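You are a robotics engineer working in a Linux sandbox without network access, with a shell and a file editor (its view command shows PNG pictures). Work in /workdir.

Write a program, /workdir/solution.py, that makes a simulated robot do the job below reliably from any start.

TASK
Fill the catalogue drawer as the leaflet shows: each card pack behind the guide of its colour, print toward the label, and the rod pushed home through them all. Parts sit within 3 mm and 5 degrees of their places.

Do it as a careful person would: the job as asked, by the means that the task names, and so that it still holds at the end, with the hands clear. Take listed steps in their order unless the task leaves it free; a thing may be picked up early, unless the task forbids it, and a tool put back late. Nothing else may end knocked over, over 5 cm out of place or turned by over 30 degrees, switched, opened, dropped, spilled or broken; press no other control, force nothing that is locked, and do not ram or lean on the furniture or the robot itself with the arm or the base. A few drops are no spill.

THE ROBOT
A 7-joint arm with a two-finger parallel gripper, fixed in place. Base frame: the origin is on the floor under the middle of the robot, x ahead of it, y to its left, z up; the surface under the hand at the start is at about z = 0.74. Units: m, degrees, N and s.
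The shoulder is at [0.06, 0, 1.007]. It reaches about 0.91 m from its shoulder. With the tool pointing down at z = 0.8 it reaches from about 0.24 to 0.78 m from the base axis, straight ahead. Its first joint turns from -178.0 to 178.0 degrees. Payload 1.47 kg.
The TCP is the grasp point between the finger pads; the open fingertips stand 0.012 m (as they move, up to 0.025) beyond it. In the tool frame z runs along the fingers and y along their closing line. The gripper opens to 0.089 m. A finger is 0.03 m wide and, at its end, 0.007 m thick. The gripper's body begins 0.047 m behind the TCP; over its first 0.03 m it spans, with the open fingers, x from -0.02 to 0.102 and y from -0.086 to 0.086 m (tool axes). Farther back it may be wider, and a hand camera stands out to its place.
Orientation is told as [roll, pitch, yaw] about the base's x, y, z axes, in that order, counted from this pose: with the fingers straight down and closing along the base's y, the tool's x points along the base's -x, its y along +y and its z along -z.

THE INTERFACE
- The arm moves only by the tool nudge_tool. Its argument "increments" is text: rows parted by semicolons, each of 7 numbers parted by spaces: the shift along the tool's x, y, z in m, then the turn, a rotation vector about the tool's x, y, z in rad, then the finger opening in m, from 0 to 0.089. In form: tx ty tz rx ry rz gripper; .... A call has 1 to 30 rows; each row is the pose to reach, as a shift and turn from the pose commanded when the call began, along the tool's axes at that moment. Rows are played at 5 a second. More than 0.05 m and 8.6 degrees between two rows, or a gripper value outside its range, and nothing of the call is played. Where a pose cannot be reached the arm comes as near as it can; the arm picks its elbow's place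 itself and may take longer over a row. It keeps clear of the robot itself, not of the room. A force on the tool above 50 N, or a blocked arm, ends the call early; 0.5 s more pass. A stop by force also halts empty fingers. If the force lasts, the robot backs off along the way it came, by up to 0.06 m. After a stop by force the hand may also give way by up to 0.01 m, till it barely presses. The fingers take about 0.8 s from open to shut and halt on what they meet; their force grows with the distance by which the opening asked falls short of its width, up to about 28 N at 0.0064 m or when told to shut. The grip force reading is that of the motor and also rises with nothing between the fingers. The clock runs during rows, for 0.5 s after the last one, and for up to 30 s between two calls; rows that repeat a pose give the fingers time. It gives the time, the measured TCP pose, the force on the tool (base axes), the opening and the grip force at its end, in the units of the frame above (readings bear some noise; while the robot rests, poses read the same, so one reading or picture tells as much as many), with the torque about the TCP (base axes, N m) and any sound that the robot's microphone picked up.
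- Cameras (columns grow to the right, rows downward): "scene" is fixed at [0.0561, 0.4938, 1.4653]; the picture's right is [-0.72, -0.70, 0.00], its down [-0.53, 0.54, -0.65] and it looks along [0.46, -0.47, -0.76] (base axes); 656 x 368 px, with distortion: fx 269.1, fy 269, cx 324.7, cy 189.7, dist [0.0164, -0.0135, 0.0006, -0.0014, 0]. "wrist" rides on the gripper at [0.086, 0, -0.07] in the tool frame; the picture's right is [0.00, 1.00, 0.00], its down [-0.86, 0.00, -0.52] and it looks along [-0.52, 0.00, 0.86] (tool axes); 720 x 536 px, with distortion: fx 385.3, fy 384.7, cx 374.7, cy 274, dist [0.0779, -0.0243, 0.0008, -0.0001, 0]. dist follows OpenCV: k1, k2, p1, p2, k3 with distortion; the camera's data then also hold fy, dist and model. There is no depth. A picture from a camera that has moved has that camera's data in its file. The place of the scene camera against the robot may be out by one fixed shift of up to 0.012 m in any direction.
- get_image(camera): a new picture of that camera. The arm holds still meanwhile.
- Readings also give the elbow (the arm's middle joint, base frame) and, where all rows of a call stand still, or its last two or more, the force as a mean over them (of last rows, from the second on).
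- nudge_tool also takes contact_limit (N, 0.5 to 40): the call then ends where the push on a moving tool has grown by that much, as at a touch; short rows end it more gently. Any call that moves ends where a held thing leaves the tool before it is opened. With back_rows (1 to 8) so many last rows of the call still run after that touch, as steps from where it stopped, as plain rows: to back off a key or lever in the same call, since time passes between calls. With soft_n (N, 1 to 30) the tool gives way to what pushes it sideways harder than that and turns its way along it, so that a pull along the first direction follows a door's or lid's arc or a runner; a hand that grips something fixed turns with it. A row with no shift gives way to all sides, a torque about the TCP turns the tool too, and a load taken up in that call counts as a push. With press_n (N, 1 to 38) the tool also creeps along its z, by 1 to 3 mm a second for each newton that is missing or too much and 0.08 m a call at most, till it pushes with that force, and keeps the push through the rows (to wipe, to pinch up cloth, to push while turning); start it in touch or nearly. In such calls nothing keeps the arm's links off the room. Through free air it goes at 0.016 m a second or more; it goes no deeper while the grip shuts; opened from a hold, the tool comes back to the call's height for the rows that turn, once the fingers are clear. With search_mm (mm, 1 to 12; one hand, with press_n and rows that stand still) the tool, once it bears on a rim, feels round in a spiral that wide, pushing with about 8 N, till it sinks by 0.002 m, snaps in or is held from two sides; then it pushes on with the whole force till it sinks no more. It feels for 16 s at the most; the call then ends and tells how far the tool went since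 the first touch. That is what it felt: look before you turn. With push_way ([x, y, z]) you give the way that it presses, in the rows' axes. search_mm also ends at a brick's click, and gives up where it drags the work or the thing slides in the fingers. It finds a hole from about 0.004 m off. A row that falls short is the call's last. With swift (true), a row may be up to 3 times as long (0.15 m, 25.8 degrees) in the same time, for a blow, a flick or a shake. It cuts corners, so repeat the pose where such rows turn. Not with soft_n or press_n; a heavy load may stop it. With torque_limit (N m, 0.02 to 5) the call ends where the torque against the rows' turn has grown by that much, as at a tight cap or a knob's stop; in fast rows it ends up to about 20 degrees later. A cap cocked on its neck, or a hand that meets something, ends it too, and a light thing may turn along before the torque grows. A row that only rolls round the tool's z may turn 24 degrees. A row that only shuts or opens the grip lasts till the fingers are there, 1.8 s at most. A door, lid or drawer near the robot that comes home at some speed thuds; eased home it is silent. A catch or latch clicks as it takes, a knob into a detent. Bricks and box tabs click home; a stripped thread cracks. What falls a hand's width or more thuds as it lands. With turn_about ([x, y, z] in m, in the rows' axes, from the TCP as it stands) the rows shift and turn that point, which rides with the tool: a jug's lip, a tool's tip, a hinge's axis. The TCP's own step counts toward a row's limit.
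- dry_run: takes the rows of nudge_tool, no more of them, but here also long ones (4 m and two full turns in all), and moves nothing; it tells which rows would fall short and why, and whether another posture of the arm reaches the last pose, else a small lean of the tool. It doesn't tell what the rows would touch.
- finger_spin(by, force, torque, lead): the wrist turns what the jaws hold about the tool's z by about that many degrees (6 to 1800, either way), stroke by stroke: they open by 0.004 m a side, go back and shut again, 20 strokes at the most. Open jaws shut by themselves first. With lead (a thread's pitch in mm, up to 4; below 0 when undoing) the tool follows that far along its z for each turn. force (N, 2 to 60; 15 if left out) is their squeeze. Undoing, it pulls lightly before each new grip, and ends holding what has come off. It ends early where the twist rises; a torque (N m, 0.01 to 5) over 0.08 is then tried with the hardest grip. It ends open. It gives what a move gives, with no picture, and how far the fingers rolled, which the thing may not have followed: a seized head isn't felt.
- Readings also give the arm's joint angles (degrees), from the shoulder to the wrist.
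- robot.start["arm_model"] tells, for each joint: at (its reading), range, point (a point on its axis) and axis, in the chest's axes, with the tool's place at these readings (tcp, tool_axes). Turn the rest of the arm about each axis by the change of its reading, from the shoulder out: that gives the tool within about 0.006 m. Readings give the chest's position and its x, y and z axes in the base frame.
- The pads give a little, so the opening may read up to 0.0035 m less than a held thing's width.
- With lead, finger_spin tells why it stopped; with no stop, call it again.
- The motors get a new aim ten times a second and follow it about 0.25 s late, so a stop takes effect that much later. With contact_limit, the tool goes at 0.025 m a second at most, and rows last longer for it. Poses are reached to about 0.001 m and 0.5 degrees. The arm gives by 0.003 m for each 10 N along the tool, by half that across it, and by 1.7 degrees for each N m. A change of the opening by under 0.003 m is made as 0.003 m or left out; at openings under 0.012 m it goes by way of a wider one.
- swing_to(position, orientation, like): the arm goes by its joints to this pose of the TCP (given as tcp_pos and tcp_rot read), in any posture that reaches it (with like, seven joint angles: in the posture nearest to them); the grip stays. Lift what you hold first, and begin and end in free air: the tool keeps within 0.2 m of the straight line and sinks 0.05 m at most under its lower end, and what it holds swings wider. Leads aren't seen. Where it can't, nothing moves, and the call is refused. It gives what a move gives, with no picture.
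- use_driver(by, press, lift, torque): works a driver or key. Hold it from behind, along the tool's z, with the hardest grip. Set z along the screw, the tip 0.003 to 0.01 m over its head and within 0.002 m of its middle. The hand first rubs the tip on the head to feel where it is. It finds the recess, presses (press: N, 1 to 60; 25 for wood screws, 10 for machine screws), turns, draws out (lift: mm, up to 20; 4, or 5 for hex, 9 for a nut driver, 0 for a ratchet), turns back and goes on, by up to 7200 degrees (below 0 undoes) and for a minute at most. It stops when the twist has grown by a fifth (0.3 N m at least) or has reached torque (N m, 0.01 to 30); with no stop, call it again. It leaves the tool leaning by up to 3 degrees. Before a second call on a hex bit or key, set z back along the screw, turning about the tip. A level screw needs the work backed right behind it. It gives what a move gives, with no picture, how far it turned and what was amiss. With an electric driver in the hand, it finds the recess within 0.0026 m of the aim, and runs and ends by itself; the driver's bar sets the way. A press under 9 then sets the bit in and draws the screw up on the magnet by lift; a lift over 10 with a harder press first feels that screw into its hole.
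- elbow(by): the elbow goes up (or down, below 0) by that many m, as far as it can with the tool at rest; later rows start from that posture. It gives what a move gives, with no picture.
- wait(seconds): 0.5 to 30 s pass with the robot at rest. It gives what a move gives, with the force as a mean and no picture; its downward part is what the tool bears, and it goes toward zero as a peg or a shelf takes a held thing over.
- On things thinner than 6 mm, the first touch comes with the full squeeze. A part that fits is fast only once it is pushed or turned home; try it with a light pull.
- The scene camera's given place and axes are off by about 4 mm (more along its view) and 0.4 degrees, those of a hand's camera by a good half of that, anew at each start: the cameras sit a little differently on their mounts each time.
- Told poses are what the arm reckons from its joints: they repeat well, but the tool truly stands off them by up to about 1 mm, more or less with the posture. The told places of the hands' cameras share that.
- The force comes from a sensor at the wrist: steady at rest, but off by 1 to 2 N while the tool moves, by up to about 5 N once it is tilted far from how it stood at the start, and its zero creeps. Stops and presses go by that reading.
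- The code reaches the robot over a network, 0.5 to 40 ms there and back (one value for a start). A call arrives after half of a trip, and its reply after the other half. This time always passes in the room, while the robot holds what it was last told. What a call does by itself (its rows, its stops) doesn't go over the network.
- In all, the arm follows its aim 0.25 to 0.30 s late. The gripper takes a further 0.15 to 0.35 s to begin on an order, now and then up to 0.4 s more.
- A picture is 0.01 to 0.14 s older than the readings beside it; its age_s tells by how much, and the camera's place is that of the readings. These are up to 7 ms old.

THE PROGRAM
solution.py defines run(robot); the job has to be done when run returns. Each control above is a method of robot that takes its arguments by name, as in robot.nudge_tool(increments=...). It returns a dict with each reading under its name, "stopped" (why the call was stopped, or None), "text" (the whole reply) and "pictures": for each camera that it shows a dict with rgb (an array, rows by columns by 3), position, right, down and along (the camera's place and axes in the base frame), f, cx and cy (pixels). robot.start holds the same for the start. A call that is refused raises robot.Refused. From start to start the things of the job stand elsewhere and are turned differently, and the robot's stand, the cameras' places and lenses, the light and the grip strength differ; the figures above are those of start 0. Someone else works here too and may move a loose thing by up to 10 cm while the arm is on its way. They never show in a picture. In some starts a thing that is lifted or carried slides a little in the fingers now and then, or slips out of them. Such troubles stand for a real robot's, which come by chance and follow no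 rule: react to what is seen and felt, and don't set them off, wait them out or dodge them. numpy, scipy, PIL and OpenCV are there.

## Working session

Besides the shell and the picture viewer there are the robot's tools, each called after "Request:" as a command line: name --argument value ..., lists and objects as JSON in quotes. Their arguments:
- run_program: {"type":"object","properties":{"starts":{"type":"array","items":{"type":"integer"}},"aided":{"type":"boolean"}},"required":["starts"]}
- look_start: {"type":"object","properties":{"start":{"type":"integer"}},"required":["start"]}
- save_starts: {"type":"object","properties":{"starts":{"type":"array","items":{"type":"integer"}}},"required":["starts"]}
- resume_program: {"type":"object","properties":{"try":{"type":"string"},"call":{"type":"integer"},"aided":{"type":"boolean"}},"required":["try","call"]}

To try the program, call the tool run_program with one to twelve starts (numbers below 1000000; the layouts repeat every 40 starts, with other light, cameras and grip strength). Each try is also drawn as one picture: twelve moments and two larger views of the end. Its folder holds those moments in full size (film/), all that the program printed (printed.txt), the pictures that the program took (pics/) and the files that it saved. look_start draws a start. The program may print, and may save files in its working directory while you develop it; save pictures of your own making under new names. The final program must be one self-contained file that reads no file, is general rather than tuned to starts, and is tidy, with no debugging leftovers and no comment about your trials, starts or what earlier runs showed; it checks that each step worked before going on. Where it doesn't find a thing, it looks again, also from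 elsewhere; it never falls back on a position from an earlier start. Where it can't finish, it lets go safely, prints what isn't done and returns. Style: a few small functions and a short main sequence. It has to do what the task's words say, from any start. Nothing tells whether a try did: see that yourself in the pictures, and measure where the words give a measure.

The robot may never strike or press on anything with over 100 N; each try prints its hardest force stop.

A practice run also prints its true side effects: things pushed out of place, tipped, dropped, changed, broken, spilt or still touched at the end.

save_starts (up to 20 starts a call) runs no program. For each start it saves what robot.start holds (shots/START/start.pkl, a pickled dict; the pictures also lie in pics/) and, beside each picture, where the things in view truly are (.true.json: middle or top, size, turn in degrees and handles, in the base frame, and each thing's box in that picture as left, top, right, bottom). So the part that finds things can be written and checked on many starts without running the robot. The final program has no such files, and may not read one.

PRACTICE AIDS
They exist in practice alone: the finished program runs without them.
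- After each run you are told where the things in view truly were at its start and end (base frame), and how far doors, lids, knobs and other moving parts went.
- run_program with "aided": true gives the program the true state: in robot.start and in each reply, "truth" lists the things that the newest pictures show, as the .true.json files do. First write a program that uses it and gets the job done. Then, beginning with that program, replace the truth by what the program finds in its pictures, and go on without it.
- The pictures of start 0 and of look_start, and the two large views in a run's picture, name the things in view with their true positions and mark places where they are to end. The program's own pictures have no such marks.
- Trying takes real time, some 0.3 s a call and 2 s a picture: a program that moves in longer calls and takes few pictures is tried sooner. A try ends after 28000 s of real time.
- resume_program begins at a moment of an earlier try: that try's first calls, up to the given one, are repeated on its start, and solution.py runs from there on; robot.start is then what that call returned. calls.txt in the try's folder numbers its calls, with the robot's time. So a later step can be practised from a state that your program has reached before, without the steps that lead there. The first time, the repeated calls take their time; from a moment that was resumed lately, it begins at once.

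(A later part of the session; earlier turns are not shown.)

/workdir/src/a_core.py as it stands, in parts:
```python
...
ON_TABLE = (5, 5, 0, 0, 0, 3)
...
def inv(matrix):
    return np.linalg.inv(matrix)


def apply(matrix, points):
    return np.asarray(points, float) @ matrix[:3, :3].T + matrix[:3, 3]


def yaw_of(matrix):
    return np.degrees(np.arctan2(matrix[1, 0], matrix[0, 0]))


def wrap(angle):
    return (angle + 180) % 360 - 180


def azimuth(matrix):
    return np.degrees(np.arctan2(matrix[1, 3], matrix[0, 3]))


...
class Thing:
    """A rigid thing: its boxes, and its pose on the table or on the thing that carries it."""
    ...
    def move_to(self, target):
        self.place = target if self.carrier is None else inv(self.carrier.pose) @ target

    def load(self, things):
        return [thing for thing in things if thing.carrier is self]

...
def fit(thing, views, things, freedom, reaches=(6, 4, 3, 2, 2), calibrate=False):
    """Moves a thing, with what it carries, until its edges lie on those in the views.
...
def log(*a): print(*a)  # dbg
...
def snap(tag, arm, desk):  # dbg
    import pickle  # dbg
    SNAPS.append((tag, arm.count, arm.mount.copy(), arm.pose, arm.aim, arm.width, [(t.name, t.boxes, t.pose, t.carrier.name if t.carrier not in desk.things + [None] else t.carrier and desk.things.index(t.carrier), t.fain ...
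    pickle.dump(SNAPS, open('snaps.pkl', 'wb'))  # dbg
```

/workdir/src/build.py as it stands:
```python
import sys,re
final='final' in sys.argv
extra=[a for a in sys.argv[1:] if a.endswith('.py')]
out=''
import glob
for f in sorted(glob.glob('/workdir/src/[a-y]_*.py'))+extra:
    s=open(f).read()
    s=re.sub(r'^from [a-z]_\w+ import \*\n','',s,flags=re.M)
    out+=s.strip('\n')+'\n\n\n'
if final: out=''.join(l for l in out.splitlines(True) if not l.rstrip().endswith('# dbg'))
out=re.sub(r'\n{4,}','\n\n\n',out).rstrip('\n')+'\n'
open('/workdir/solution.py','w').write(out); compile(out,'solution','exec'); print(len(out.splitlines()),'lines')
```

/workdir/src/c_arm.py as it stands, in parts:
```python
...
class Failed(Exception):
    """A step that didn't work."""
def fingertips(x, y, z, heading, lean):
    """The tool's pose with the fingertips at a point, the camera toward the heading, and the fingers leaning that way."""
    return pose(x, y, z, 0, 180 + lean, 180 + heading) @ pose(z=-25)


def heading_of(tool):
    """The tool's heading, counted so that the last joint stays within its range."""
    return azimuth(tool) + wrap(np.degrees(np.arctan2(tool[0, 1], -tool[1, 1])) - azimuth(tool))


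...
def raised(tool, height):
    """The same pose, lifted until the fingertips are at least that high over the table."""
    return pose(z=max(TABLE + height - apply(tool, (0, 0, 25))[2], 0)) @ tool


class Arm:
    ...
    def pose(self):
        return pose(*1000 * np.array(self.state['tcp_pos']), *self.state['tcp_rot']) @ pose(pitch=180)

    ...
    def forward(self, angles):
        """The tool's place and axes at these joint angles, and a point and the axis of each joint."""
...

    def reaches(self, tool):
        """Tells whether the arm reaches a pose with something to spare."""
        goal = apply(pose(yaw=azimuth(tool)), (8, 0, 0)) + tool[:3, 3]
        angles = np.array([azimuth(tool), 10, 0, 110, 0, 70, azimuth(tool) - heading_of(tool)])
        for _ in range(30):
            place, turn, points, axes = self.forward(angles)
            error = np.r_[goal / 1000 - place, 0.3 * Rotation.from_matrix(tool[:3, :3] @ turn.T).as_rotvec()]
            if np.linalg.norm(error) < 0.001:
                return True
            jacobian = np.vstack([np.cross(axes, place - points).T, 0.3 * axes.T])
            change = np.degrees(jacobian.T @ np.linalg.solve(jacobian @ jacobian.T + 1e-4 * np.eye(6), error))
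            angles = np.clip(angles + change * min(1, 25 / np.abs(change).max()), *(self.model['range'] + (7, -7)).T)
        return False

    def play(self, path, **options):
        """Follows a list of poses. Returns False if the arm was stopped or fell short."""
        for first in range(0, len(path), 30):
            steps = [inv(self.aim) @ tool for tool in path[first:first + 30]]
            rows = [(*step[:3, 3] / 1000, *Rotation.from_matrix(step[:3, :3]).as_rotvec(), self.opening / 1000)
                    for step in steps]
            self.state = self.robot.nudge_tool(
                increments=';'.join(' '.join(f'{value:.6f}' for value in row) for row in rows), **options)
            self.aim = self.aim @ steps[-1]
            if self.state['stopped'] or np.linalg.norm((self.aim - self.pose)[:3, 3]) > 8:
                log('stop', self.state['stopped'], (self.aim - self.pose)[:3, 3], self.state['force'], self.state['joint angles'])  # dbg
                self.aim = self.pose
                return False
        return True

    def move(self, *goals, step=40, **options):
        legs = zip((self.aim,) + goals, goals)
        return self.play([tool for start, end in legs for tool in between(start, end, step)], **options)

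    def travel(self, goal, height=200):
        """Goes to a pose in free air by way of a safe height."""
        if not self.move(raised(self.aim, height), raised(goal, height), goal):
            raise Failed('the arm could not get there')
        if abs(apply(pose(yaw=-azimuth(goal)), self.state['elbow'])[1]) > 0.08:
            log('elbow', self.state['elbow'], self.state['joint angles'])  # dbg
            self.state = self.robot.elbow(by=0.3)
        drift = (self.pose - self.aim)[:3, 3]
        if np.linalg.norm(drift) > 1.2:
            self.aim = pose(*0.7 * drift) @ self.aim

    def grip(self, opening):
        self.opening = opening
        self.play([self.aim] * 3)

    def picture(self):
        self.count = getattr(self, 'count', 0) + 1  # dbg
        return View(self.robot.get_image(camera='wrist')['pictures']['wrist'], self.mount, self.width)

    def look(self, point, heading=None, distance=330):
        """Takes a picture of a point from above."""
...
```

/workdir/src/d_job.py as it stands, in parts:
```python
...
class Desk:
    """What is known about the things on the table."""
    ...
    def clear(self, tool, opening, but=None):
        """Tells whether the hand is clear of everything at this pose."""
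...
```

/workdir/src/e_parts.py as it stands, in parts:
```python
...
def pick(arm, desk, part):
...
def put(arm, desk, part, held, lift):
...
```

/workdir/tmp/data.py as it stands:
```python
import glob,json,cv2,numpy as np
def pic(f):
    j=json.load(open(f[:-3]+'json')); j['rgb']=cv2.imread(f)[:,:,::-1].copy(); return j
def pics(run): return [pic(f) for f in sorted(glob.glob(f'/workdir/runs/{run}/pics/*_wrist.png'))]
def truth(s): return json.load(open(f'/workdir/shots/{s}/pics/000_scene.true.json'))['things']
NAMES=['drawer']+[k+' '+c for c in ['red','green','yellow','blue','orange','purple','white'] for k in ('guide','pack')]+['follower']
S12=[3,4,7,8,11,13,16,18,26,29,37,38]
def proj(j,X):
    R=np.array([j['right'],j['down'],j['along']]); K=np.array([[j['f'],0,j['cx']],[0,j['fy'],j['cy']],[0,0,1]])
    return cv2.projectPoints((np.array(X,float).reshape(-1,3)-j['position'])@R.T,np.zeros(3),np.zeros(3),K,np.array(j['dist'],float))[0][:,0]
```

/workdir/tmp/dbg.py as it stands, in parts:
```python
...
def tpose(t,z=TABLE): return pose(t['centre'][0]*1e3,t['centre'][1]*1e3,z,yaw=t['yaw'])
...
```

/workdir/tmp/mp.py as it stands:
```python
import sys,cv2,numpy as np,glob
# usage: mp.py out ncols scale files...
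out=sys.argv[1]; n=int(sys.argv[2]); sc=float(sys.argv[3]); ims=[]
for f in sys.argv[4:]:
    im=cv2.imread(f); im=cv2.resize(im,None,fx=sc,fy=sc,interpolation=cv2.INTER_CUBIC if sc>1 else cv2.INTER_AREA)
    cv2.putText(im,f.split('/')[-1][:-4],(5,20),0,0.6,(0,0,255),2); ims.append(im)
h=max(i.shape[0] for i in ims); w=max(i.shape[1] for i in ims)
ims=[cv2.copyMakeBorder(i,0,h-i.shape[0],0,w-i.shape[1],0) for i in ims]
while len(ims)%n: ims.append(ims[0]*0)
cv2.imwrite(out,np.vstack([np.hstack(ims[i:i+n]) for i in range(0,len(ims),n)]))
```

```bash
cd /workdir; ls runs; cat tmp/x1.py; cat shots/0/pics/000_scene.true.json | head -c 3000; ls shots; ls shots/0 shots/0/pics
```

```text
002_start1
004_start0
005_start0
006_start0
007_start0
008_start11
008_start13
008_start16
008_start18
008_start26
008_start29
008_start3
008_start37
008_start38
008_start4
008_start7
008_start8
009_start0
010_start0
011_start0
012_start0
def run(robot):
    arm = Arm(robot)
    desk = find_everything(arm)
    def F(t): print(t, arm.state['force'], arm.state['ft_torque'], arm.width, arm.pose[:3,3], arm.state['tcp_rot'])
    def relook(t):
        v = arm.look(apply(t.pose, (0,0,60))); want=t.pose
        q = search(t, v, desk.things, near(t.pose,150)); e=inv(want)@t.pose; print('now', t.name, round(q,2), t.pose[:2,3], round(yaw_of(t.pose),1), 'off', e[:2,3], round(yaw_of(e),1))
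    d = desk.drawer
    g = fingertips(22, -68.5, 34, 180, 0)
    arm.opening = 30
    arm.travel(raised(d.pose @ g, 110)); arm.move(d.pose @ g, step=5, contact_limit=5); F('down'); arm.grip(0); F('grip')
    arm.move(pose(z=12) @ arm.aim, step=3); F('lifted'); arm.picture()
    goal = pose(10,0,0) @ d.pose @ pose(yaw=-20)
    arm.move(pose(z=12) @ goal @ g, step=6); F('moved')
    arm.move(goal @ g, step=3); F('set'); arm.grip(30); arm.move(raised(arm.aim,110)); d.move_to(goal); relook(d)
    arm.opening = 30
    arm.travel(raised(d.pose @ g, 110)); arm.move(d.pose @ g, step=5, contact_limit=5); arm.grip(0); F('grip')
    goal = pose(0,55,0) @ d.pose @ pose(yaw=-16)
    for p in between(arm.aim, goal @ g, 14): arm.move(p, step=4); F('drag')
    arm.grip(30); arm.move(raised(arm.aim,110)); d.move_to(goal); relook(d)
    s = desk.stands[0]
    side = 1 if abs(wrap(yaw_of(s.pose)+90))<90 else -1
    g = fingertips(0, -58*side, 26, 90*side, 30)
    arm.opening = 29
    arm.travel(raised(s.pose @ g, 120)); arm.move(pose(z=5) @ s.pose @ g, step=5, contact_limit=5); arm.move(pose(z=-5) @ s.pose @ g, step=1, contact_limit=2); F('touch')
    arm.move(pose(z=-4) @ arm.aim, step=1); F('press')
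    for k in range(4): arm.move(pose(18,0,0) @ arm.aim, step=4); F('slide')
    arm.move(raised(arm.aim,120), step=10); s.move_to(pose(72,0,0) @ s.pose); relook(s)
{"time_s": 0.0, "things": [{"name": "catalogue drawer", "centre": [0.497, -0.048, 0.787], "size": [0.289, 0.156, 0.094], "yaw": -79.0, "tilt": 0, "foot_top_z": [0.74, 0.834], "box": [302, 132, 380, 210]}, {"name": "guide card", "centre": [0.443, -0.403, 0.793], "size": [0.002, 0.134, 0.094], "yaw": -83.0, "tilt": 1, "foot_top_z": [0.746, 0.84], "box": [397, 118, 429, 141]}, {"name": "card pack", "centre": [0.532, 0.324, 0.783], "size": [0.024, 0.125, 0.075], "yaw": -85.0, "tilt": 0, "foot_top_z": [0.746, 0.821], "box": [232, 203, 270, 243]}, {"name": "guide card", "centre": [0.456, -0.51, 0.793], "size": [0.002, 0.134, 0.094], "yaw": -83.0, "tilt": 1, "foot_top_z": [0.746, 0.84], "box": [409, 106, 439, 129]}, {"name": "card pack", "centre": [0.33, 0.364, 0.783], "size": [0.024, 0.125, 0.075], "yaw": -88.0, "tilt": 0, "foot_top_z": [0.746, 0.821], "box": [263, 255, 305, 304]}, {"name": "guide card", "centre": [0.43, -0.295, 0.793], "size": [0.002, 0.134, 0.094], "yaw": -83.0, "tilt": 1, "foot_top_z": [0.746, 0.84], "box": [382, 126, 416, 156]}, {"name": "card pack", "centre": [0.337, 0.196, 0.783], "size": [0.024, 0.125, 0.075], "yaw": -88.0, "tilt": 0, "foot_top_z": [0.746, 0.821], "box": [308, 215, 348, 258]}, {"name": "guide card", "centre": [0.447, -0.438, 0.793], "size": [0.002, 0.134, 0.094], "yaw": -83.0, "tilt": 1, "foot_top_z": [0.746, 0.84], "box": [401, 114, 433, 137]}, {"name": "card pack", "centre": [0.537, 0.268, 0.783], "size": [0.024, 0.125, 0.075], "yaw": -85.0, "tilt": 0, "foot_top_z": [0.746, 0.821], "box": [247, 192, 284, 231]}, {"name": "guide card", "centre": [0.434, -0.331, 0.793], "size":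 [0.002, 0.134, 0.094], "yaw": -83.0, "tilt": 1, "foot_top_z": [0.746, 0.84], "box": [389, 126, 420, 150]}, {"name": "card pack", "centre": [0.334, 0.252, 0.783], "size": [0.024, 0.125, 0.075], "yaw": -88.0, "tilt": 0, "foot_top_z": [0.746, 0.821], "box": [295, 227, 334, 272]}, {"name": "guide card", "centre": [0.451, -0.474, 0.793], "size": [0.002, 0.134, 0.094], "yaw": -83.0, "tilt": 1, "foot_top_z": [0.746, 0.84], "box": [404, 107, 436, 132]}, {"name": "card pack", "centre": [0.527, 0.379, 0.783], "size": [0.024, 0.125, 0.075], "yaw": -85.0, "tilt": 0, "foot_top_z": [0.746, 0.821], "box": [216, 215, 256, 257]}, {"name": "guide card", "centre": [0.439, -0.367, 0.793], "size": [0.002, 0.134, 0.094], "yaw": -83.0, "tilt": 1, "foot_top_z": [0.746, 0.84], "box": [392, 121, 425, 146]}, {"name": "card pack", "centre": [0.332, 0.308, 0.783], "size": [0.024, 0.125, 0.075], "yaw": -88.0, "tilt": 0, "foot_top_z": [0.746, 0.821], "box": [279, 240, 320, 287]}, {"name": "follower block", "centre": [0.543, 0.212, 0.785], "size": [0.014, 0.125, 0.078], "yaw": -85.0, "tilt": 0, "foot_top_z": [0.746, 0.824], "box": [261, 183, 295, 218]}]}0
1
10
11
12
13
14
15
16
17
18
19
2
20
21
22
23
24
25
26
27
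28
29
3
30
31
32
33
34
35
36
37
38
39
4
5
6
7
8
9
shots/0:
pics
start.pkl

shots/0/pics:
000_scene.json
000_scene.png
000_scene.true.json
000_wrist.json
000_wrist.png
000_wrist.true.json
```

View /workdir/start0/pics/000_scene.png

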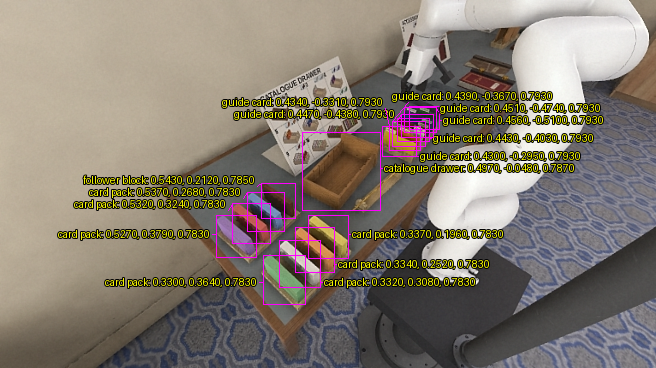

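```bash
cd /workdir; ls runs/011_start0 runs/011_start0/pics | head -70; tail -30 runs/011_start0/printed.txt; sed -n 215,250p runs/011_start0/calls.txt | cut -c1-150
```

```text
runs/011_start0:
calls.txt
film
film.png
pics
printed.txt
snaps.pkl
solution.py

runs/011_start0/pics:
000_scene.json
000_scene.png
000_wrist.json
000_wrist.png
001_wrist.json
001_wrist.png
006_wrist.json
006_wrist.png
009_wrist.json
009_wrist.png
011_wrist.json
011_wrist.png
013_wrist.json
013_wrist.png
016_wrist.json
016_wrist.png
018_wrist.json
018_wrist.png
021_wrist.json
021_wrist.png
024_wrist.json
024_wrist.png
026_wrist.json
026_wrist.png
029_wrist.json
029_wrist.png
031_wrist.json
031_wrist.png
034_wrist.json
034_wrist.png
036_wrist.json
036_wrist.png
039_wrist.json
039_wrist.png
047_wrist.json
047_wrist.png
054_wrist.json
054_wrist.png
057_wrist.json
057_wrist.png
065_wrist.json
065_wrist.png
075_wrist.json
075_wrist.png
077_wrist.json
077_wrist.png
084_wrist.json
084_wrist.png
092_wrist.json
092_wrist.png
094_wrist.json
094_wrist.png
102_wrist.json
102_wrist.png
111_wrist.json
111_wrist.png
113_wrist.json
113_wrist.png
120_wrist.json
120_wrist.png
 in [ 0.5  0.1 34.1] [-0.2 -0.  -0.1] [-1.7, -0.5, 0.5]
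 down True [0.1 0.2 0.2] [-0.2 -0.  -0.1] [-1.8, -0.7, 0.6]
 placed 0.81 [0.3 0.2] 0.96 [0.4 0.2 0.4] [-0.1 -0.1  0.1]
green pack grip 1 0 -38 11 lift 14
 seen 1.0 1.0 [-0.1 -0.3  0. ]
 gripped [ 0.9  0.9 -0.3] 23.900000000000002 28.1 [-0.6, -0.9, 2.2]
 hover 0.79 [-0.1 -0.1] 1.0 [ 0.8 -0.2  0.6] [ 0.2  0.3 -0.1] 23.900000000000002 [0.1, -0.1, -1.5]
 over [ 0.1 -0.4 96.9] [-0.1  0.   0.1] [0.2, -0.2, -1.7]
 down True [-0.  -1.2 13.4] [-0.1  0.   0.1] [0.4, 0.0, -1.7]
 placed 0.75 [0.3 0.1] 1.0 [ 0.4 -0.5  1. ] [ 0.1  0.1 -0.1]
red guide grip 1 0 0 12 lift 19
 seen 0.6 0.84 [-0.   0.5 -0. ]
 gripped [-0.3 -0.4  0.2] 2.1 24.7 [0.2, -0.8, 0.1]
 hover 0.8 [ 0.3 -0.3] 0.67 [0.4 1.  0. ] [-0.1  0.1 -0. ] 2.1 [0.5, -0.4, -0.1]
 over [-0.2 -2.4 62.1] [-4.  -0.2  0.1] [0.4, 0.2, -0.3]
 corner [-0.2  0.4 49. ] [-4.1 -0.2  0.1] [0.3, 0.1, 0.0]
stop stopped in row 8: the force on the tool changed by as much as was asked; the commanded pose now lies on the row's line, as far along as the tool got [ -6.9  -1.7 -10.7] [0.3, 0.1, -0.2] [100.0, -22.8, -111.9, 117.9, -26.4, 57.9, -8.8]
 in [ 0.1  4.5 44.7] [-1.7 -0.3  0.1] [0.3, 0.1, -0.2]
 down False [ 0.1  4.5 44.7] [-1.7 -0.3  0.1] [0.3, 0.1, -0.2]
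Traceback (most recent call last):
  File "solution.py", line 705, in run
    put(arm, desk, part, *pick(arm, desk, part))
    ~~~^^^^^^^^^^^^^^^^^^^^^^^^^^^^^^^^^^^^^^^^^
  File "solution.py", line 685, in put
    raise Failed('no')
<run_path>.Failed: no
215 397.6 s nudge_tool
216 401.7 s nudge_tool
217 401.7 s get_image
218 402.6 s nudge_tool
219 407.3 s nudge_tool
220 408.9 s nudge_tool
221 410.0 s nudge_tool
222 411.7 s nudge_tool
223 411.7 s get_image
224 414.5 s nudge_tool
225 414.5 s get_image
226 416.7 s nudge_tool
227 419.1 s nudge_tool
228 420.8 s nudge_tool
229 422.1 s nudge_tool
230 425.0 s nudge_tool
231 425.0 s get_image
232 426.9 s nudge_tool
233 429.0 s nudge_tool
234 431.2 s nudge_tool
235 431.2 s get_image
```

```bash
cd /workdir; python tmp/mp.py tmp/a.png 2 1 runs/011_start0/pics/223_wrist.png runs/011_start0/pics/231_wrist.png runs/011_start0/pics/009_wrist.png runs/011_start0/pics/011_wrist.png
```

```text
[ WARN:0@0.010] global loadsave.cpp:275 findDecoder imread_('runs/011_start0/pics/223_wrist.png'): can't open/read file: check file path/integrity
Traceback (most recent call last):
  File "/workdir/tmp/mp.py", line 5, in <module>
    im=cv2.imread(f); im=cv2.resize(im,None,fx=sc,fy=sc,interpolation=cv2.INTER_CUBIC if sc>1 else cv2.INTER_AREA)
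                         ~~~~~~~~~~^^^^^^^^^^^^^^^^^^^^^^^^^^^^^^^^^^^^^^^^^^^^^^^^^^^^^^^^^^^^^^^^^^^^^^^^^^^^^^^
cv2.error: OpenCV(4.12.0) /io/opencv/modules/imgproc/src/resize.cpp:4208: error: (-215:Assertion failed) !ssize.empty() in function 'resize'
```

View /workdir/tmp/a.png

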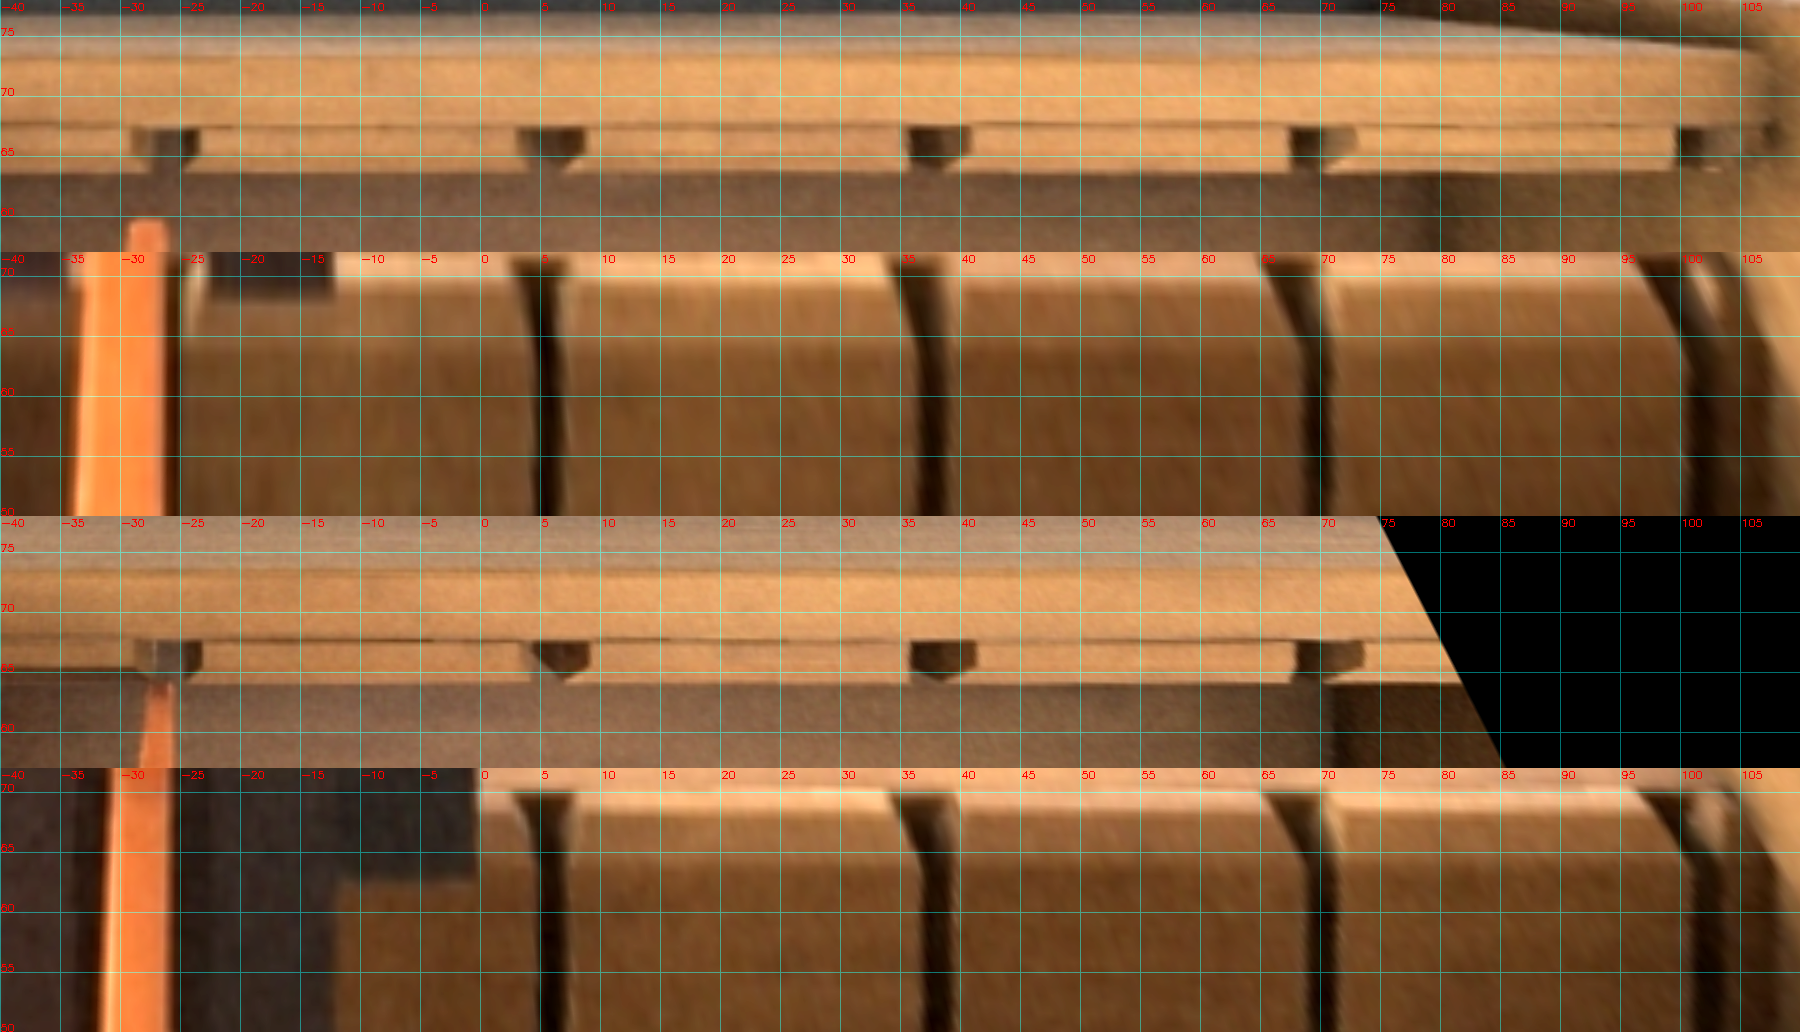

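```bash
cd /workdir; ls runs/011_start0/pics/*wrist.png | tail -5; python tmp/mp.py tmp/a.png 2 1 $(ls runs/011_start0/pics/*wrist.png | tail -4 | head -1) $(ls runs/011_start0/pics/*wrist.png | tail -1) runs/011_start0/pics/009_wrist.png runs/011_start0/pics/011_wrist.png
```

```text
runs/011_start0/pics/254_wrist.png
runs/011_start0/pics/260_wrist.png
runs/011_start0/pics/263_wrist.png
runs/011_start0/pics/269_wrist.png
runs/011_start0/pics/273_wrist.png
```

View /workdir/tmp/a.png

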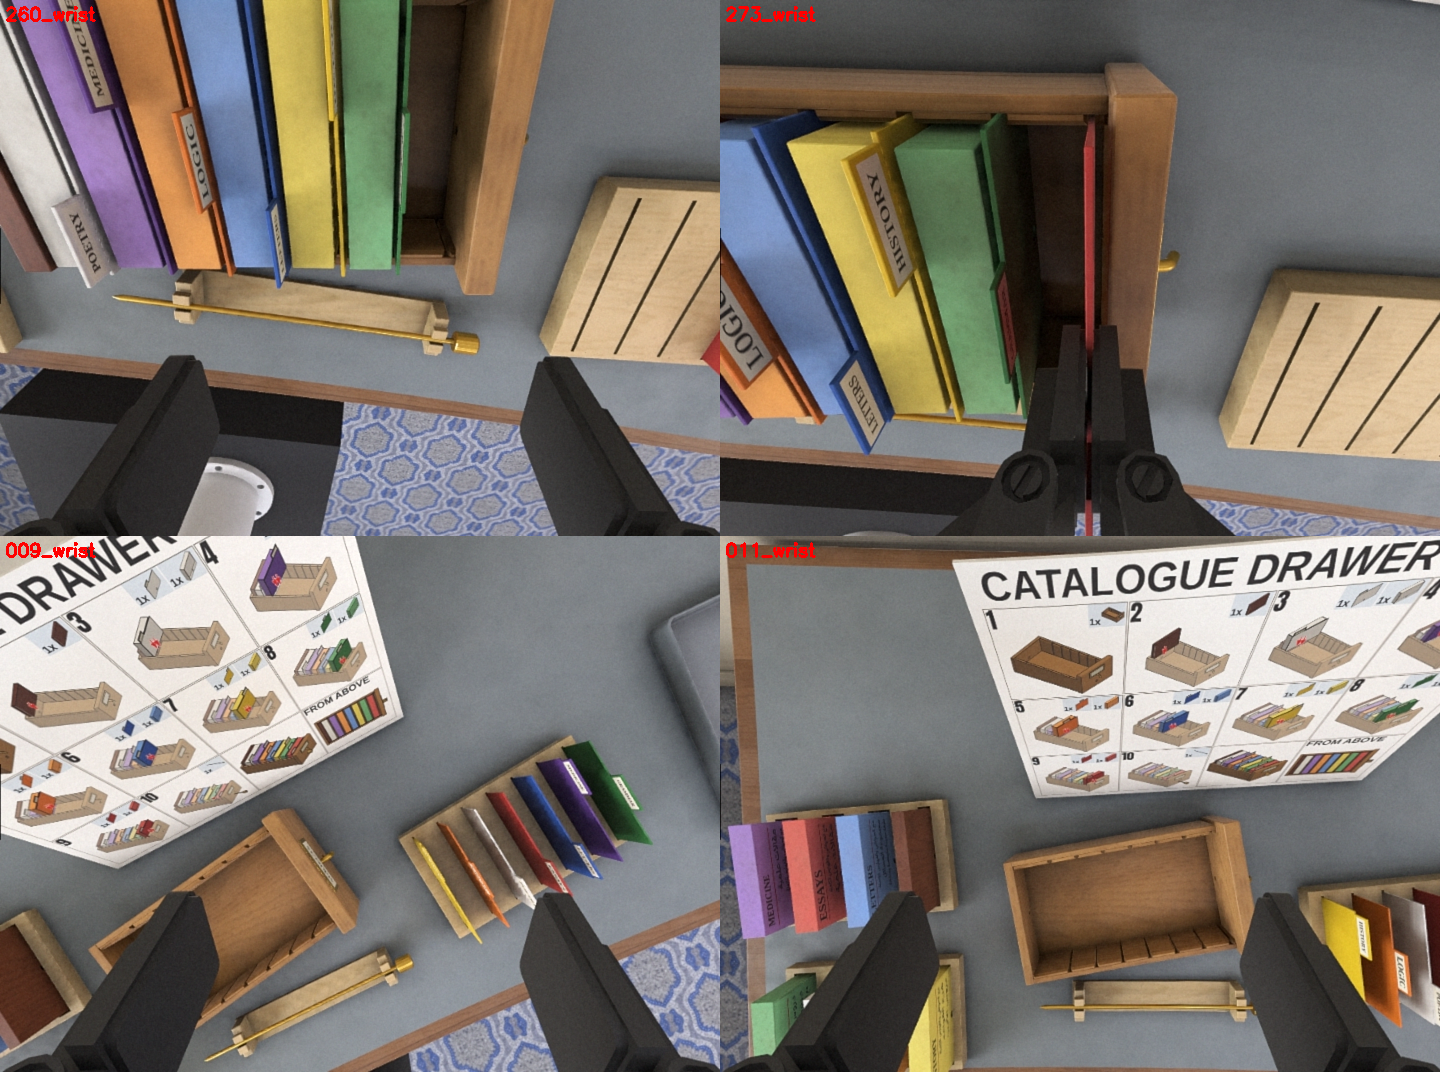

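```bash
cd /workdir; cat > tmp/res.py <<'EOF'
def resume(robot, run_, i, start=0):
    import pickle
    if 'arm_model' not in robot.start:
        robot.start['arm_model'] = pickle.load(open(f'/workdir/shots/{start}/start.pkl', 'rb'))['arm_model']
    arm = Arm(robot)
    tag, count, mount, tool, aim, width, L = pickle.load(open(f'/workdir/runs/{run_}/snaps.pkl', 'rb'))[i]
    desk = Desk(); desk.things.append(desk.leaflet)
    for t, (n, b, p, c, f) in zip(desk.things, L): t.name, t.boxes, t.faint, t.carrier, t.place = n, b, f, None, p
    for t, (n, b, p, c, f) in zip(desk.things, L):
        if c is not None: t.carrier = desk.things[c] if isinstance(c, int) else Thing('hand', [], tool); t.move_to(p)
    arm.mount[:] = mount; arm.count = 0
    print('resumed', tag, np.abs(tool - arm.pose)[:3, 3])
    if width < 60: arm.opening = 0
    return arm, desk
EOF
cat > tmp/x2.py <<'EOF'
def run(robot):
    arm, desk = resume(robot, '011_start0', 38)
    for name in ['red guide', 'red pack']:
        part = desk.part(name)
        put(arm, desk, part, *pick(arm, desk, part))
    views = arm.look(apply(desk.rod.pose, (-60, 0, 0)), yaw_of(desk.rod.pose), 250)
    snap('filled', arm, desk)
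EOF
cd src; python build.py ../tmp/res.py ../tmp/x2.py; python - <<'EOF'
import pickle
S=pickle.load(open('/workdir/runs/011_start0/snaps.pkl','rb')); print([(i,s[0],s[1]) for i,s in enumerate(S)][-5:])
EOF
```

```text
737 lines
[(36, 'green pack', 51), (37, 'green pack', 52), (38, 'green pack', 53), (39, 'red guide', 54), (40, 'red guide', 55)]
```

Request:
resume_program --try "011_start0" --call 223

```text
start 0: the program ran to its end; ended at 472 s after 36 calls; force stops 0; side effects: none; picture: runs/013_start0/film.png
truly, at the start (base frame, m): catalogue drawer middle [0.497, -0.048, 0.787], turned -79.0 degrees; guide card middle [0.443, -0.403, 0.793], turned -83.0 degrees; card pack middle [0.532, 0.324, 0.783], turned -85.0 degrees; guide card middle [0.456, -0.51, 0.793], turned -83.0 degrees; card pack middle [0.33, 0.364, 0.783], turned -88.0 degrees; guide card middle [0.43, -0.295, 0.793], turned -83.0 degrees; card pack middle [0.337, 0.196, 0.783], turned -88.0 degrees; guide card middle [0.447, -0.438, 0.793], turned -83.0 degrees; card pack middle [0.537, 0.268, 0.783], turned -85.0 degrees; guide card middle [0.434, -0.331, 0.793], turned -83.0 degrees; card pack middle [0.334, 0.252, 0.783], turned -88.0 degrees; guide card middle [0.451, -0.474, 0.793], turned -83.0 degrees; card pack middle [0.527, 0.379, 0.783], turned -85.0 degrees; guide card middle [0.439, -0.367, 0.793], turned -83.0 degrees; card pack middle [0.332, 0.308, 0.783], turned -88.0 degrees; follower block middle [0.543, 0.212, 0.785], turned -85.0 degrees
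truly, at the end (base frame, m): catalogue drawer middle [0.498, -0.048, 0.787], turned -79.0 degrees; guide card middle [0.516, -0.149, 0.801], turned -79.0 degrees; card pack middle [0.514, -0.131, 0.791], turned -79.0 degrees; guide card middle [0.511, -0.117, 0.801], turned 101.0 degrees; card pack middle [0.507, -0.101, 0.791], turned -79.0 degrees; guide card middle [0.504, -0.086, 0.801], turned -79.0 degrees; card pack middle [0.502, -0.07, 0.791], turned -80.0 degrees; guide card middle [0.499, -0.054, 0.801], turned -79.0 degrees; card pack middle [0.496, -0.038, 0.791], turned -79.0 degrees; guide card middle [0.493, -0.023, 0.801], turned 101.0 degrees; card pack middle [0.489, -0.007, 0.791], turned -80.0 degrees; guide card middle [0.487, 0.009, 0.801], turned -79.0 degrees; card pack middle [0.484, 0.024, 0.791], turned -80.0 degrees; guide card middle [0.482, 0.04, 0.801], turned -80.0 degrees; card pack middle [0.479, 0.056, 0.791], turned -80.0 degrees; follower block middle [0.474, 0.075, 0.793], turned 100.0 degrees
resumed green pack [0.1 0.2 0.2]
red guide grip 1 0 0 12 lift 19
 seen 0.64 0.84 [0.4 0.3 0. ]
 gripped [-0.1 -0.4  0.1] 2.1 24.5 [0.2, 0.0, 0.4]
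 hover 0.81 [ 0.1 -0. ] 0.73 [0.4 1.1 0. ] [-0.1  0.1  0. ] 2.1 [0.2, 0.0, -0.1]
 over [ 0.4 -2.2 62.6] [-4.2 -0.2  0.1] [0.2, 0.4, 0.0]
stop stopped in row 6: the force on the tool changed by as much as was asked; the commanded pose now lies on the row's line, as far along as the tool got [2.6 0.9 0.3] [-0.4, 0.1, 0.0] [102.8, -24.4, -113.2, 114.7, -27.4, 62.5, -7.8]
 corner [ 0.7  0.9 49.4] [-4.3 -0.2  0.1] [-0.4, 0.1, 0.0]
 in [-0.1  1.5 32.8] [0.  0.2 0.1] [0.3, 0.0, -0.1]
 down True [-0.2  0.6 20. ] [-0.1  0.2  0.1] [0.4, 0.0, -0.2]
 placed 0.75 [-0.   0.1] 0.9 [ 1.  -0.2  0.2] [ 0.1 -0.1  0.1]
red pack grip 1 0 38 11 lift 18
elbow [0.282, 0.0138, 1.205] [171.7, -42.7, -119.9, 82.2, -37.1, 76.5, 48.3]
 seen 0.95 0.77 [0.3 0.3 0. ]
 gripped [-0.6  0.2  0.8] 23.900000000000002 28.3 [0.4, 0.1, 0.1]
elbow [0.1301, -0.147, 1.2559] [96.9, -30.0, -99.7, 109.0, -31.6, 68.9, -1.8]
 hover 0.78 [-0.  -0.3] 0.94 [-0.1  0.2  0.1] [ 0.1 -0.2 -0. ] 23.900000000000002 [0.3, 0.3, -1.4]
 over [-0.6 -0.3 98. ] [ 0.1  0.2 -0.4] [0.1, 0.1, -1.6]
 down True [-1.   0.4 18.6] [ 0.1  0.2 -0.4] [0.4, -0.2, -1.4]
 placed 0.79 [0.2 0.2] 0.99 [-1.1  0.9 -0.2] [ 0.  -0.1  0.1]
elbow [0.0181, 0.2613, 1.1438] [109.4, 66.6, -115.2, 155.9, 36.8, 58.5, 49.1]
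```

```bash
cd /workdir; cat > tmp/t10.py <<'EOF'
import sys; sys.path.insert(0,'/workdir/tmp')
from dbg import *
import pickle
for s in range(40):
    T=truth(s); d=tpose([t for t in T if 'drawer' in t['name']][0])
    G=[t for t in T if t['name']=='guide card']; P=[t for t in T if t['name']=='card pack']; F=[t for t in T if 'follower' in t['name']]
    g=np.mean([t['centre'] for t in G],0)*1e3
    gl=apply(inv(d),g)
    print(s,len(G),len(P),'drawer',d[:2,3].round(),round(yaw_of(d)),'gstand',gl[:2].round(),sorted(set(round(wrap(t['yaw']-yaw_of(d))) for t in G)),'packs',sorted(set(round(t['yaw']) for t in P)),'f',[t['yaw'] for t in F], 'rmax',round(max(np.hypot(*t['centre'][:2]) for t in G)*1e3))
EOF
python tmp/t10.py; python - <<'EOF'
import pickle
W=pickle.load(open('/workdir/tmp/W.pkl','rb')); print(type(W), list(W)[:3]); k=list(W)[0]; print(type(W[k]), [type(x) for x in W[k]])
EOF
python tmp/mp.py tmp/a.png 2 1 $(ls runs/013_start0/pics/*wrist.png | tail -2)
```

```text
0 7 7 drawer [497. -48.] -79 gstand [ 338. -121.] [-4] packs [-88, -85] f [-85.0] rmax 684
1 7 7 drawer [652. -34.] -88 gstand [ 346. -118.] [-10] packs [-92] f [-92.0] rmax 723
2 7 7 drawer [605.  14.] -105 gstand [391.  51.] [38] packs [-105, -83] f [-105.0] rmax 762
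3 7 7 drawer [630. -39.] -75 gstand [ 303. -152.] [-43] packs [-108, -90] f [-108.0] rmax 692
4 7 7 drawer [570. -52.] -102 gstand [378. -43.] [3] packs [-85, -84] f [-84.0] rmax 677
5 7 7 drawer [687. -81.] -95 gstand [ 334. -133.] [13] packs [-90, -85] f [-90.0] rmax 742
6 7 7 drawer [450.  27.] -95 gstand [345.   4.] [23] packs [-112, -85] f [-112.0] rmax 621
7 7 7 drawer [710.  16.] -108 gstand [397. -42.] [-4] packs [-99, -92] f [-99.0] rmax 678
8 7 7 drawer [557.  19.] -109 gstand [421. -27.] [28] packs [-85, -84] f [-84.0] rmax 630
9 7 7 drawer [601.  37.] -114 gstand [427. -21.] [7] packs [-81, -77] f [-77.0] rmax 586
10 7 7 drawer [589.  51.] -77 gstand [ 282. -242.] [0] packs [-98, -91] f [-98.0] rmax 584
11 7 7 drawer [ 566. -162.] -88 gstand [355. -43.] [17] packs [-87, -78] f [-78.0] rmax 843
12 7 7 drawer [576. -73.] -92 gstand [ 390. -114.] [-17] packs [-90, -88] f [-88.0] rmax 697
13 7 7 drawer [576. -85.] -80 gstand [ 306. -207.] [-26] packs [-91, -60] f [-60.0] rmax 658
14 7 7 drawer [ 681. -130.] -79 gstand [ 289. -150.] [-19] packs [-99, -83] f [-99.0] rmax 794
15 7 7 drawer [551.  15.] -113 gstand [413.  26.] [50] packs [-115, -89] f [-115.0] rmax 660
16 7 7 drawer [678. -93.] -65 gstand [ 242. -256.] [5] packs [-108, -81] f [-108.0] rmax 792
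17 7 7 drawer [626. -89.] -89 gstand [ 284. -198.] [-4] packs [-102, -94] f [-102.0] rmax 646
18 7 7 drawer [624. -64.] 79 gstand [-384.  -13.] [-160] packs [-98, -91] f [-98.0] rmax 799
19 7 7 drawer [623. -48.] -77 gstand [ 306. -155.] [-47] packs [-101, -93] f [-101.0] rmax 672
20 7 7 drawer [574. -55.] -84 gstand [313. -86.] [12] packs [-81, -69] f [-69.0] rmax 732
21 7 7 drawer [596. -50.] -78 gstand [ 312. -100.] [9] packs [-92, -89] f [-89.0] rmax 767
22 7 7 drawer [600. -52.] -110 gstand [384. -74.] [22] packs [-93, -86] f [-86.0] rmax 639
23 7 7 drawer [553. -14.] -112 gstand [362.   4.] [25] packs [-94, -75] f [-75.0] rmax 627
24 7 7 drawer [587.   3.] -89 gstand [ 410. -102.] [-25] packs [-91, -89] f [-91.0] rmax 677
25 7 7 drawer [ 535. -122.] -94 gstand [371. -85.] [-5] packs [-80, -72] f [-72.0] rmax 719
26 7 7 drawer [ 684. -123.] -88 gstand [336. -94.] [-37] packs [-90, -82] f [-82.0] rmax 771
27 7 7 drawer [532.   6.] -85 gstand [ 312. -144.] [0] packs [-98, -92] f [-98.0] rmax 601
28 7 7 drawer [605.  -8.] -77 gstand [ 295. -210.] [8] packs [-99, -87] f [-99.0] rmax 672
29 7 7 drawer [478.   0.] 91 gstand [-340.   20.] [177] packs [-101, -89] f [-101.0] rmax 643
30 7 7 drawer [594. -62.] -82 gstand [ 343. -159.] [12] packs [-97, -94] f [-97.0] rmax 740
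31 7 7 drawer [541.  -2.] -98 gstand [ 367. -106.] [23] packs [-91, -86] f [-86.0] rmax 614
32 7 7 drawer [663. -29.] -99 gstand [343. -34.] [-3] packs [-85, -82] f [-82.0] rmax 724
33 7 7 drawer [654.  61.] -79 gstand [ 320. -207.] [-5] packs [-100, -89] f [-100.0] rmax 659
34 7 7 drawer [516. -91.] -95 gstand [ 361. -138.] [4] packs [-113, -97] f [-113.0] rmax 647
35 7 7 drawer [535.  -5.] -92 gstand [346.  -5.] [-30] packs [-98, -90] f [-98.0] rmax 639
36 7 7 drawer [575.  76.] -96 gstand [375. -89.] [7] packs [-91, -87] f [-91.0] rmax 599
37 7 7 drawer [523. 305.] -38 gstand [ 311. -116.] [7] packs [-61, -46] f [-61.0] rmax 791
38 7 7 drawer [680.  12.] -83 gstand [ 370. -198.] [-5] packs [-93, -89] f [-89.0] rmax 722
39 7 7 drawer [576. -43.] -90 gstand [309.  -2.] [-4] packs [-86, -82] f [-82.0] rmax 731Traceback (most recent call last):
  File "<stdin>", line 2, in <module>
ModuleNotFoundError: No module named 'a_core'
```

View /workdir/tmp/a.png

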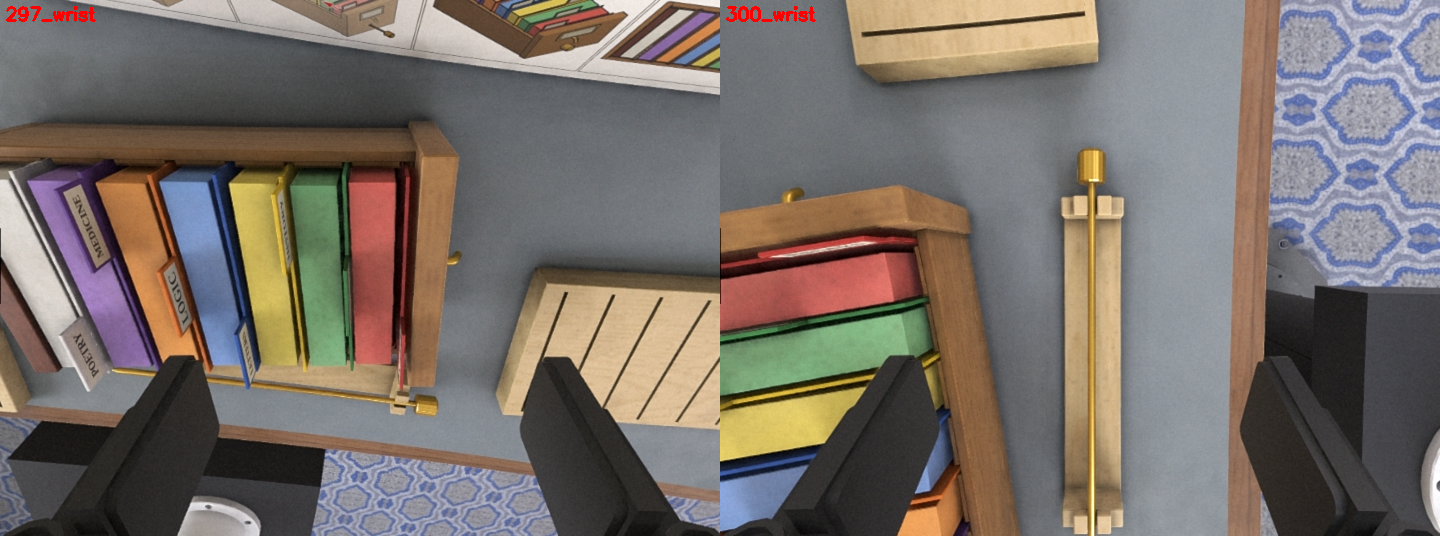

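```bash
cd /workdir/src; python - <<'EOF'
s=open('c_arm.py').read()
a=s.index('    def reaches(self, tool):'); b=s.index('    def play(')
s=s[:a]+'''    def posture(self, tool):
        """Joint angles for a pose of the tool, with the elbow up and a little reach to spare; None if there are none."""
        goal = apply(pose(yaw=azimuth(tool)), (8, 0, 0)) + tool[:3, 3]
        angles = np.array([azimuth(tool), 10, 0, 110, 0, 70, azimuth(tool) - heading_of(tool)])
        for _ in range(30):
            place, turn, points, axes = self.forward(angles)
            error = np.r_[goal / 1000 - place, 0.3 * Rotation.from_matrix(tool[:3, :3] @ turn.T).as_rotvec()]
            if np.linalg.norm(error) < 0.001:
                return angles
            jacobian = np.vstack([np.cross(axes, place - points).T, 0.3 * axes.T]) * (1, 1, 0, 1, 1, 1, 1)
            change = np.degrees(jacobian.T @ np.linalg.solve(jacobian @ jacobian.T + 1e-4 * np.eye(6), error))
            angles = np.clip(angles + change * min(1, 25 / np.abs(change).max()), *(self.model['range'] + (7, -7)).T)
        return None

    def reaches(self, *tools):
        return all(self.posture(tool) is not None for tool in tools)

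'''+s[b:]
a=s.index('    def travel('); b=s.index('    def grip(')
s=s[:a]+'''    def travel(self, goal, height=200):
        """Goes to a pose in free air by way of a safe height, and brings the elbow up again if it has strayed."""
        above = raised(goal, height)
        arrived = self.move(raised(self.aim, height), above)
        like = self.posture(above)
        if like is not None and (not arrived or abs(self.state['joint angles'][2]) > 20):
            t0, j0 = self.state['time_s'], self.state['joint angles']  # dbg
            angles = Rotation.from_matrix((above @ pose(pitch=180))[:3, :3]).as_euler('xyz', degrees=True)
            self.state = self.robot.swing_to(position=(above[:3, 3] / 1000).tolist(), orientation=angles.tolist(),
                                             like=like.tolist())
            log('swing', np.round(j0), np.round(self.state['joint angles']), round(self.state['time_s'] - t0, 1), (self.pose - above)[:3, 3])  # dbg
            self.aim = above
        if not self.move(goal):
            raise Failed('the arm could not get there')
        drift = (self.pose - self.aim)[:3, 3]
        if np.linalg.norm(drift) > 1.2:
            self.aim = pose(*0.7 * drift) @ self.aim

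'''+s[b:]
open('c_arm.py','w').write(s)
EOF
cat > ../tmp/x3.py <<'EOF'
def run(robot):
    arm, desk = resume(robot, '013_start0', -1)
    def F(t): print(t, arm.state['force'], arm.state['ft_torque'], round(arm.width,1), (inv(desk.drawer.pose) @ arm.pose @ held @ pose(-272))[:3,3], Rotation.from_matrix((inv(desk.drawer.pose) @ arm.pose @ held)[:3,:3]).as_euler('xyz',True), arm.state.get('sound'), arm.state['text'][-150:] if 'click' in arm.state['text'] else '')
    rod, d = desk.rod, desk.drawer
    grip = fingertips(-70, 0, -10, 0, 0)
    arm.opening = 89.0
    arm.travel(raised(rod.pose @ grip, 130))
    v = arm.picture()
    b = rod.pose
    print('rest', fit(desk.rest, [v], desk.things, ON_TABLE), 'rod', fit(rod, [v], desk.things, (5, 1, 0, 0, 0, 0.5)), (inv(b) @ rod.pose)[:3,3], yaw_of(inv(b) @ rod.pose))
    snap('rod', arm, desk)
    print('clear', desk.clear(rod.pose @ grip, 24, rod))
    arm.opening = 24
    arm.move(raised(rod.pose @ grip, 60), step=10); arm.move(rod.pose @ grip, step=5, contact_limit=5)
    held = inv(arm.pose) @ rod.pose
    arm.picture(); F('down')
    arm.grip(0); held = inv(arm.pose) @ rod.pose; print('held', inv(held)[:3,3]); held = pose(y=-apply(held,(-70,0,0))[1]) @ held
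    arm.picture(); F('grip')
    arm.move(pose(z=30) @ arm.aim, step=8); arm.picture(); F('lift')
    at = lambda depth, y=0, z=0: d.pose @ pose(398 - depth, y, 24 + z) @ inv(held)
    arm.travel(at(150, 0, 150)); v = arm.picture(); b = d.pose
    print('drawer', fit(d, [v], desk.things, ON_TABLE), (inv(b) @ d.pose)[:3,3], yaw_of(inv(b) @ d.pose)); F('over')
    snap('rod held', arm, desk)
    arm.move(at(-30, 0, 150), step=25); arm.move(at(-30), step=12); arm.picture(); F('before')
    arm.move(at(-6), step=4); F('near')
    for depth in (0, 6, 14, 25, 40, 60, 90, 120, 150):
        ok = arm.move(at(depth), step=2 if depth < 30 else 4, contact_limit=4); F(f'in {depth}')
        if not ok: break
    arm.picture()
    snap('rod in', arm, desk)
EOF
python build.py ../tmp/res.py ../tmp/x3.py; tail -1 ../runs/013_start0/calls.txt
```

```text
770 lines
259 472.0 s get_image
```

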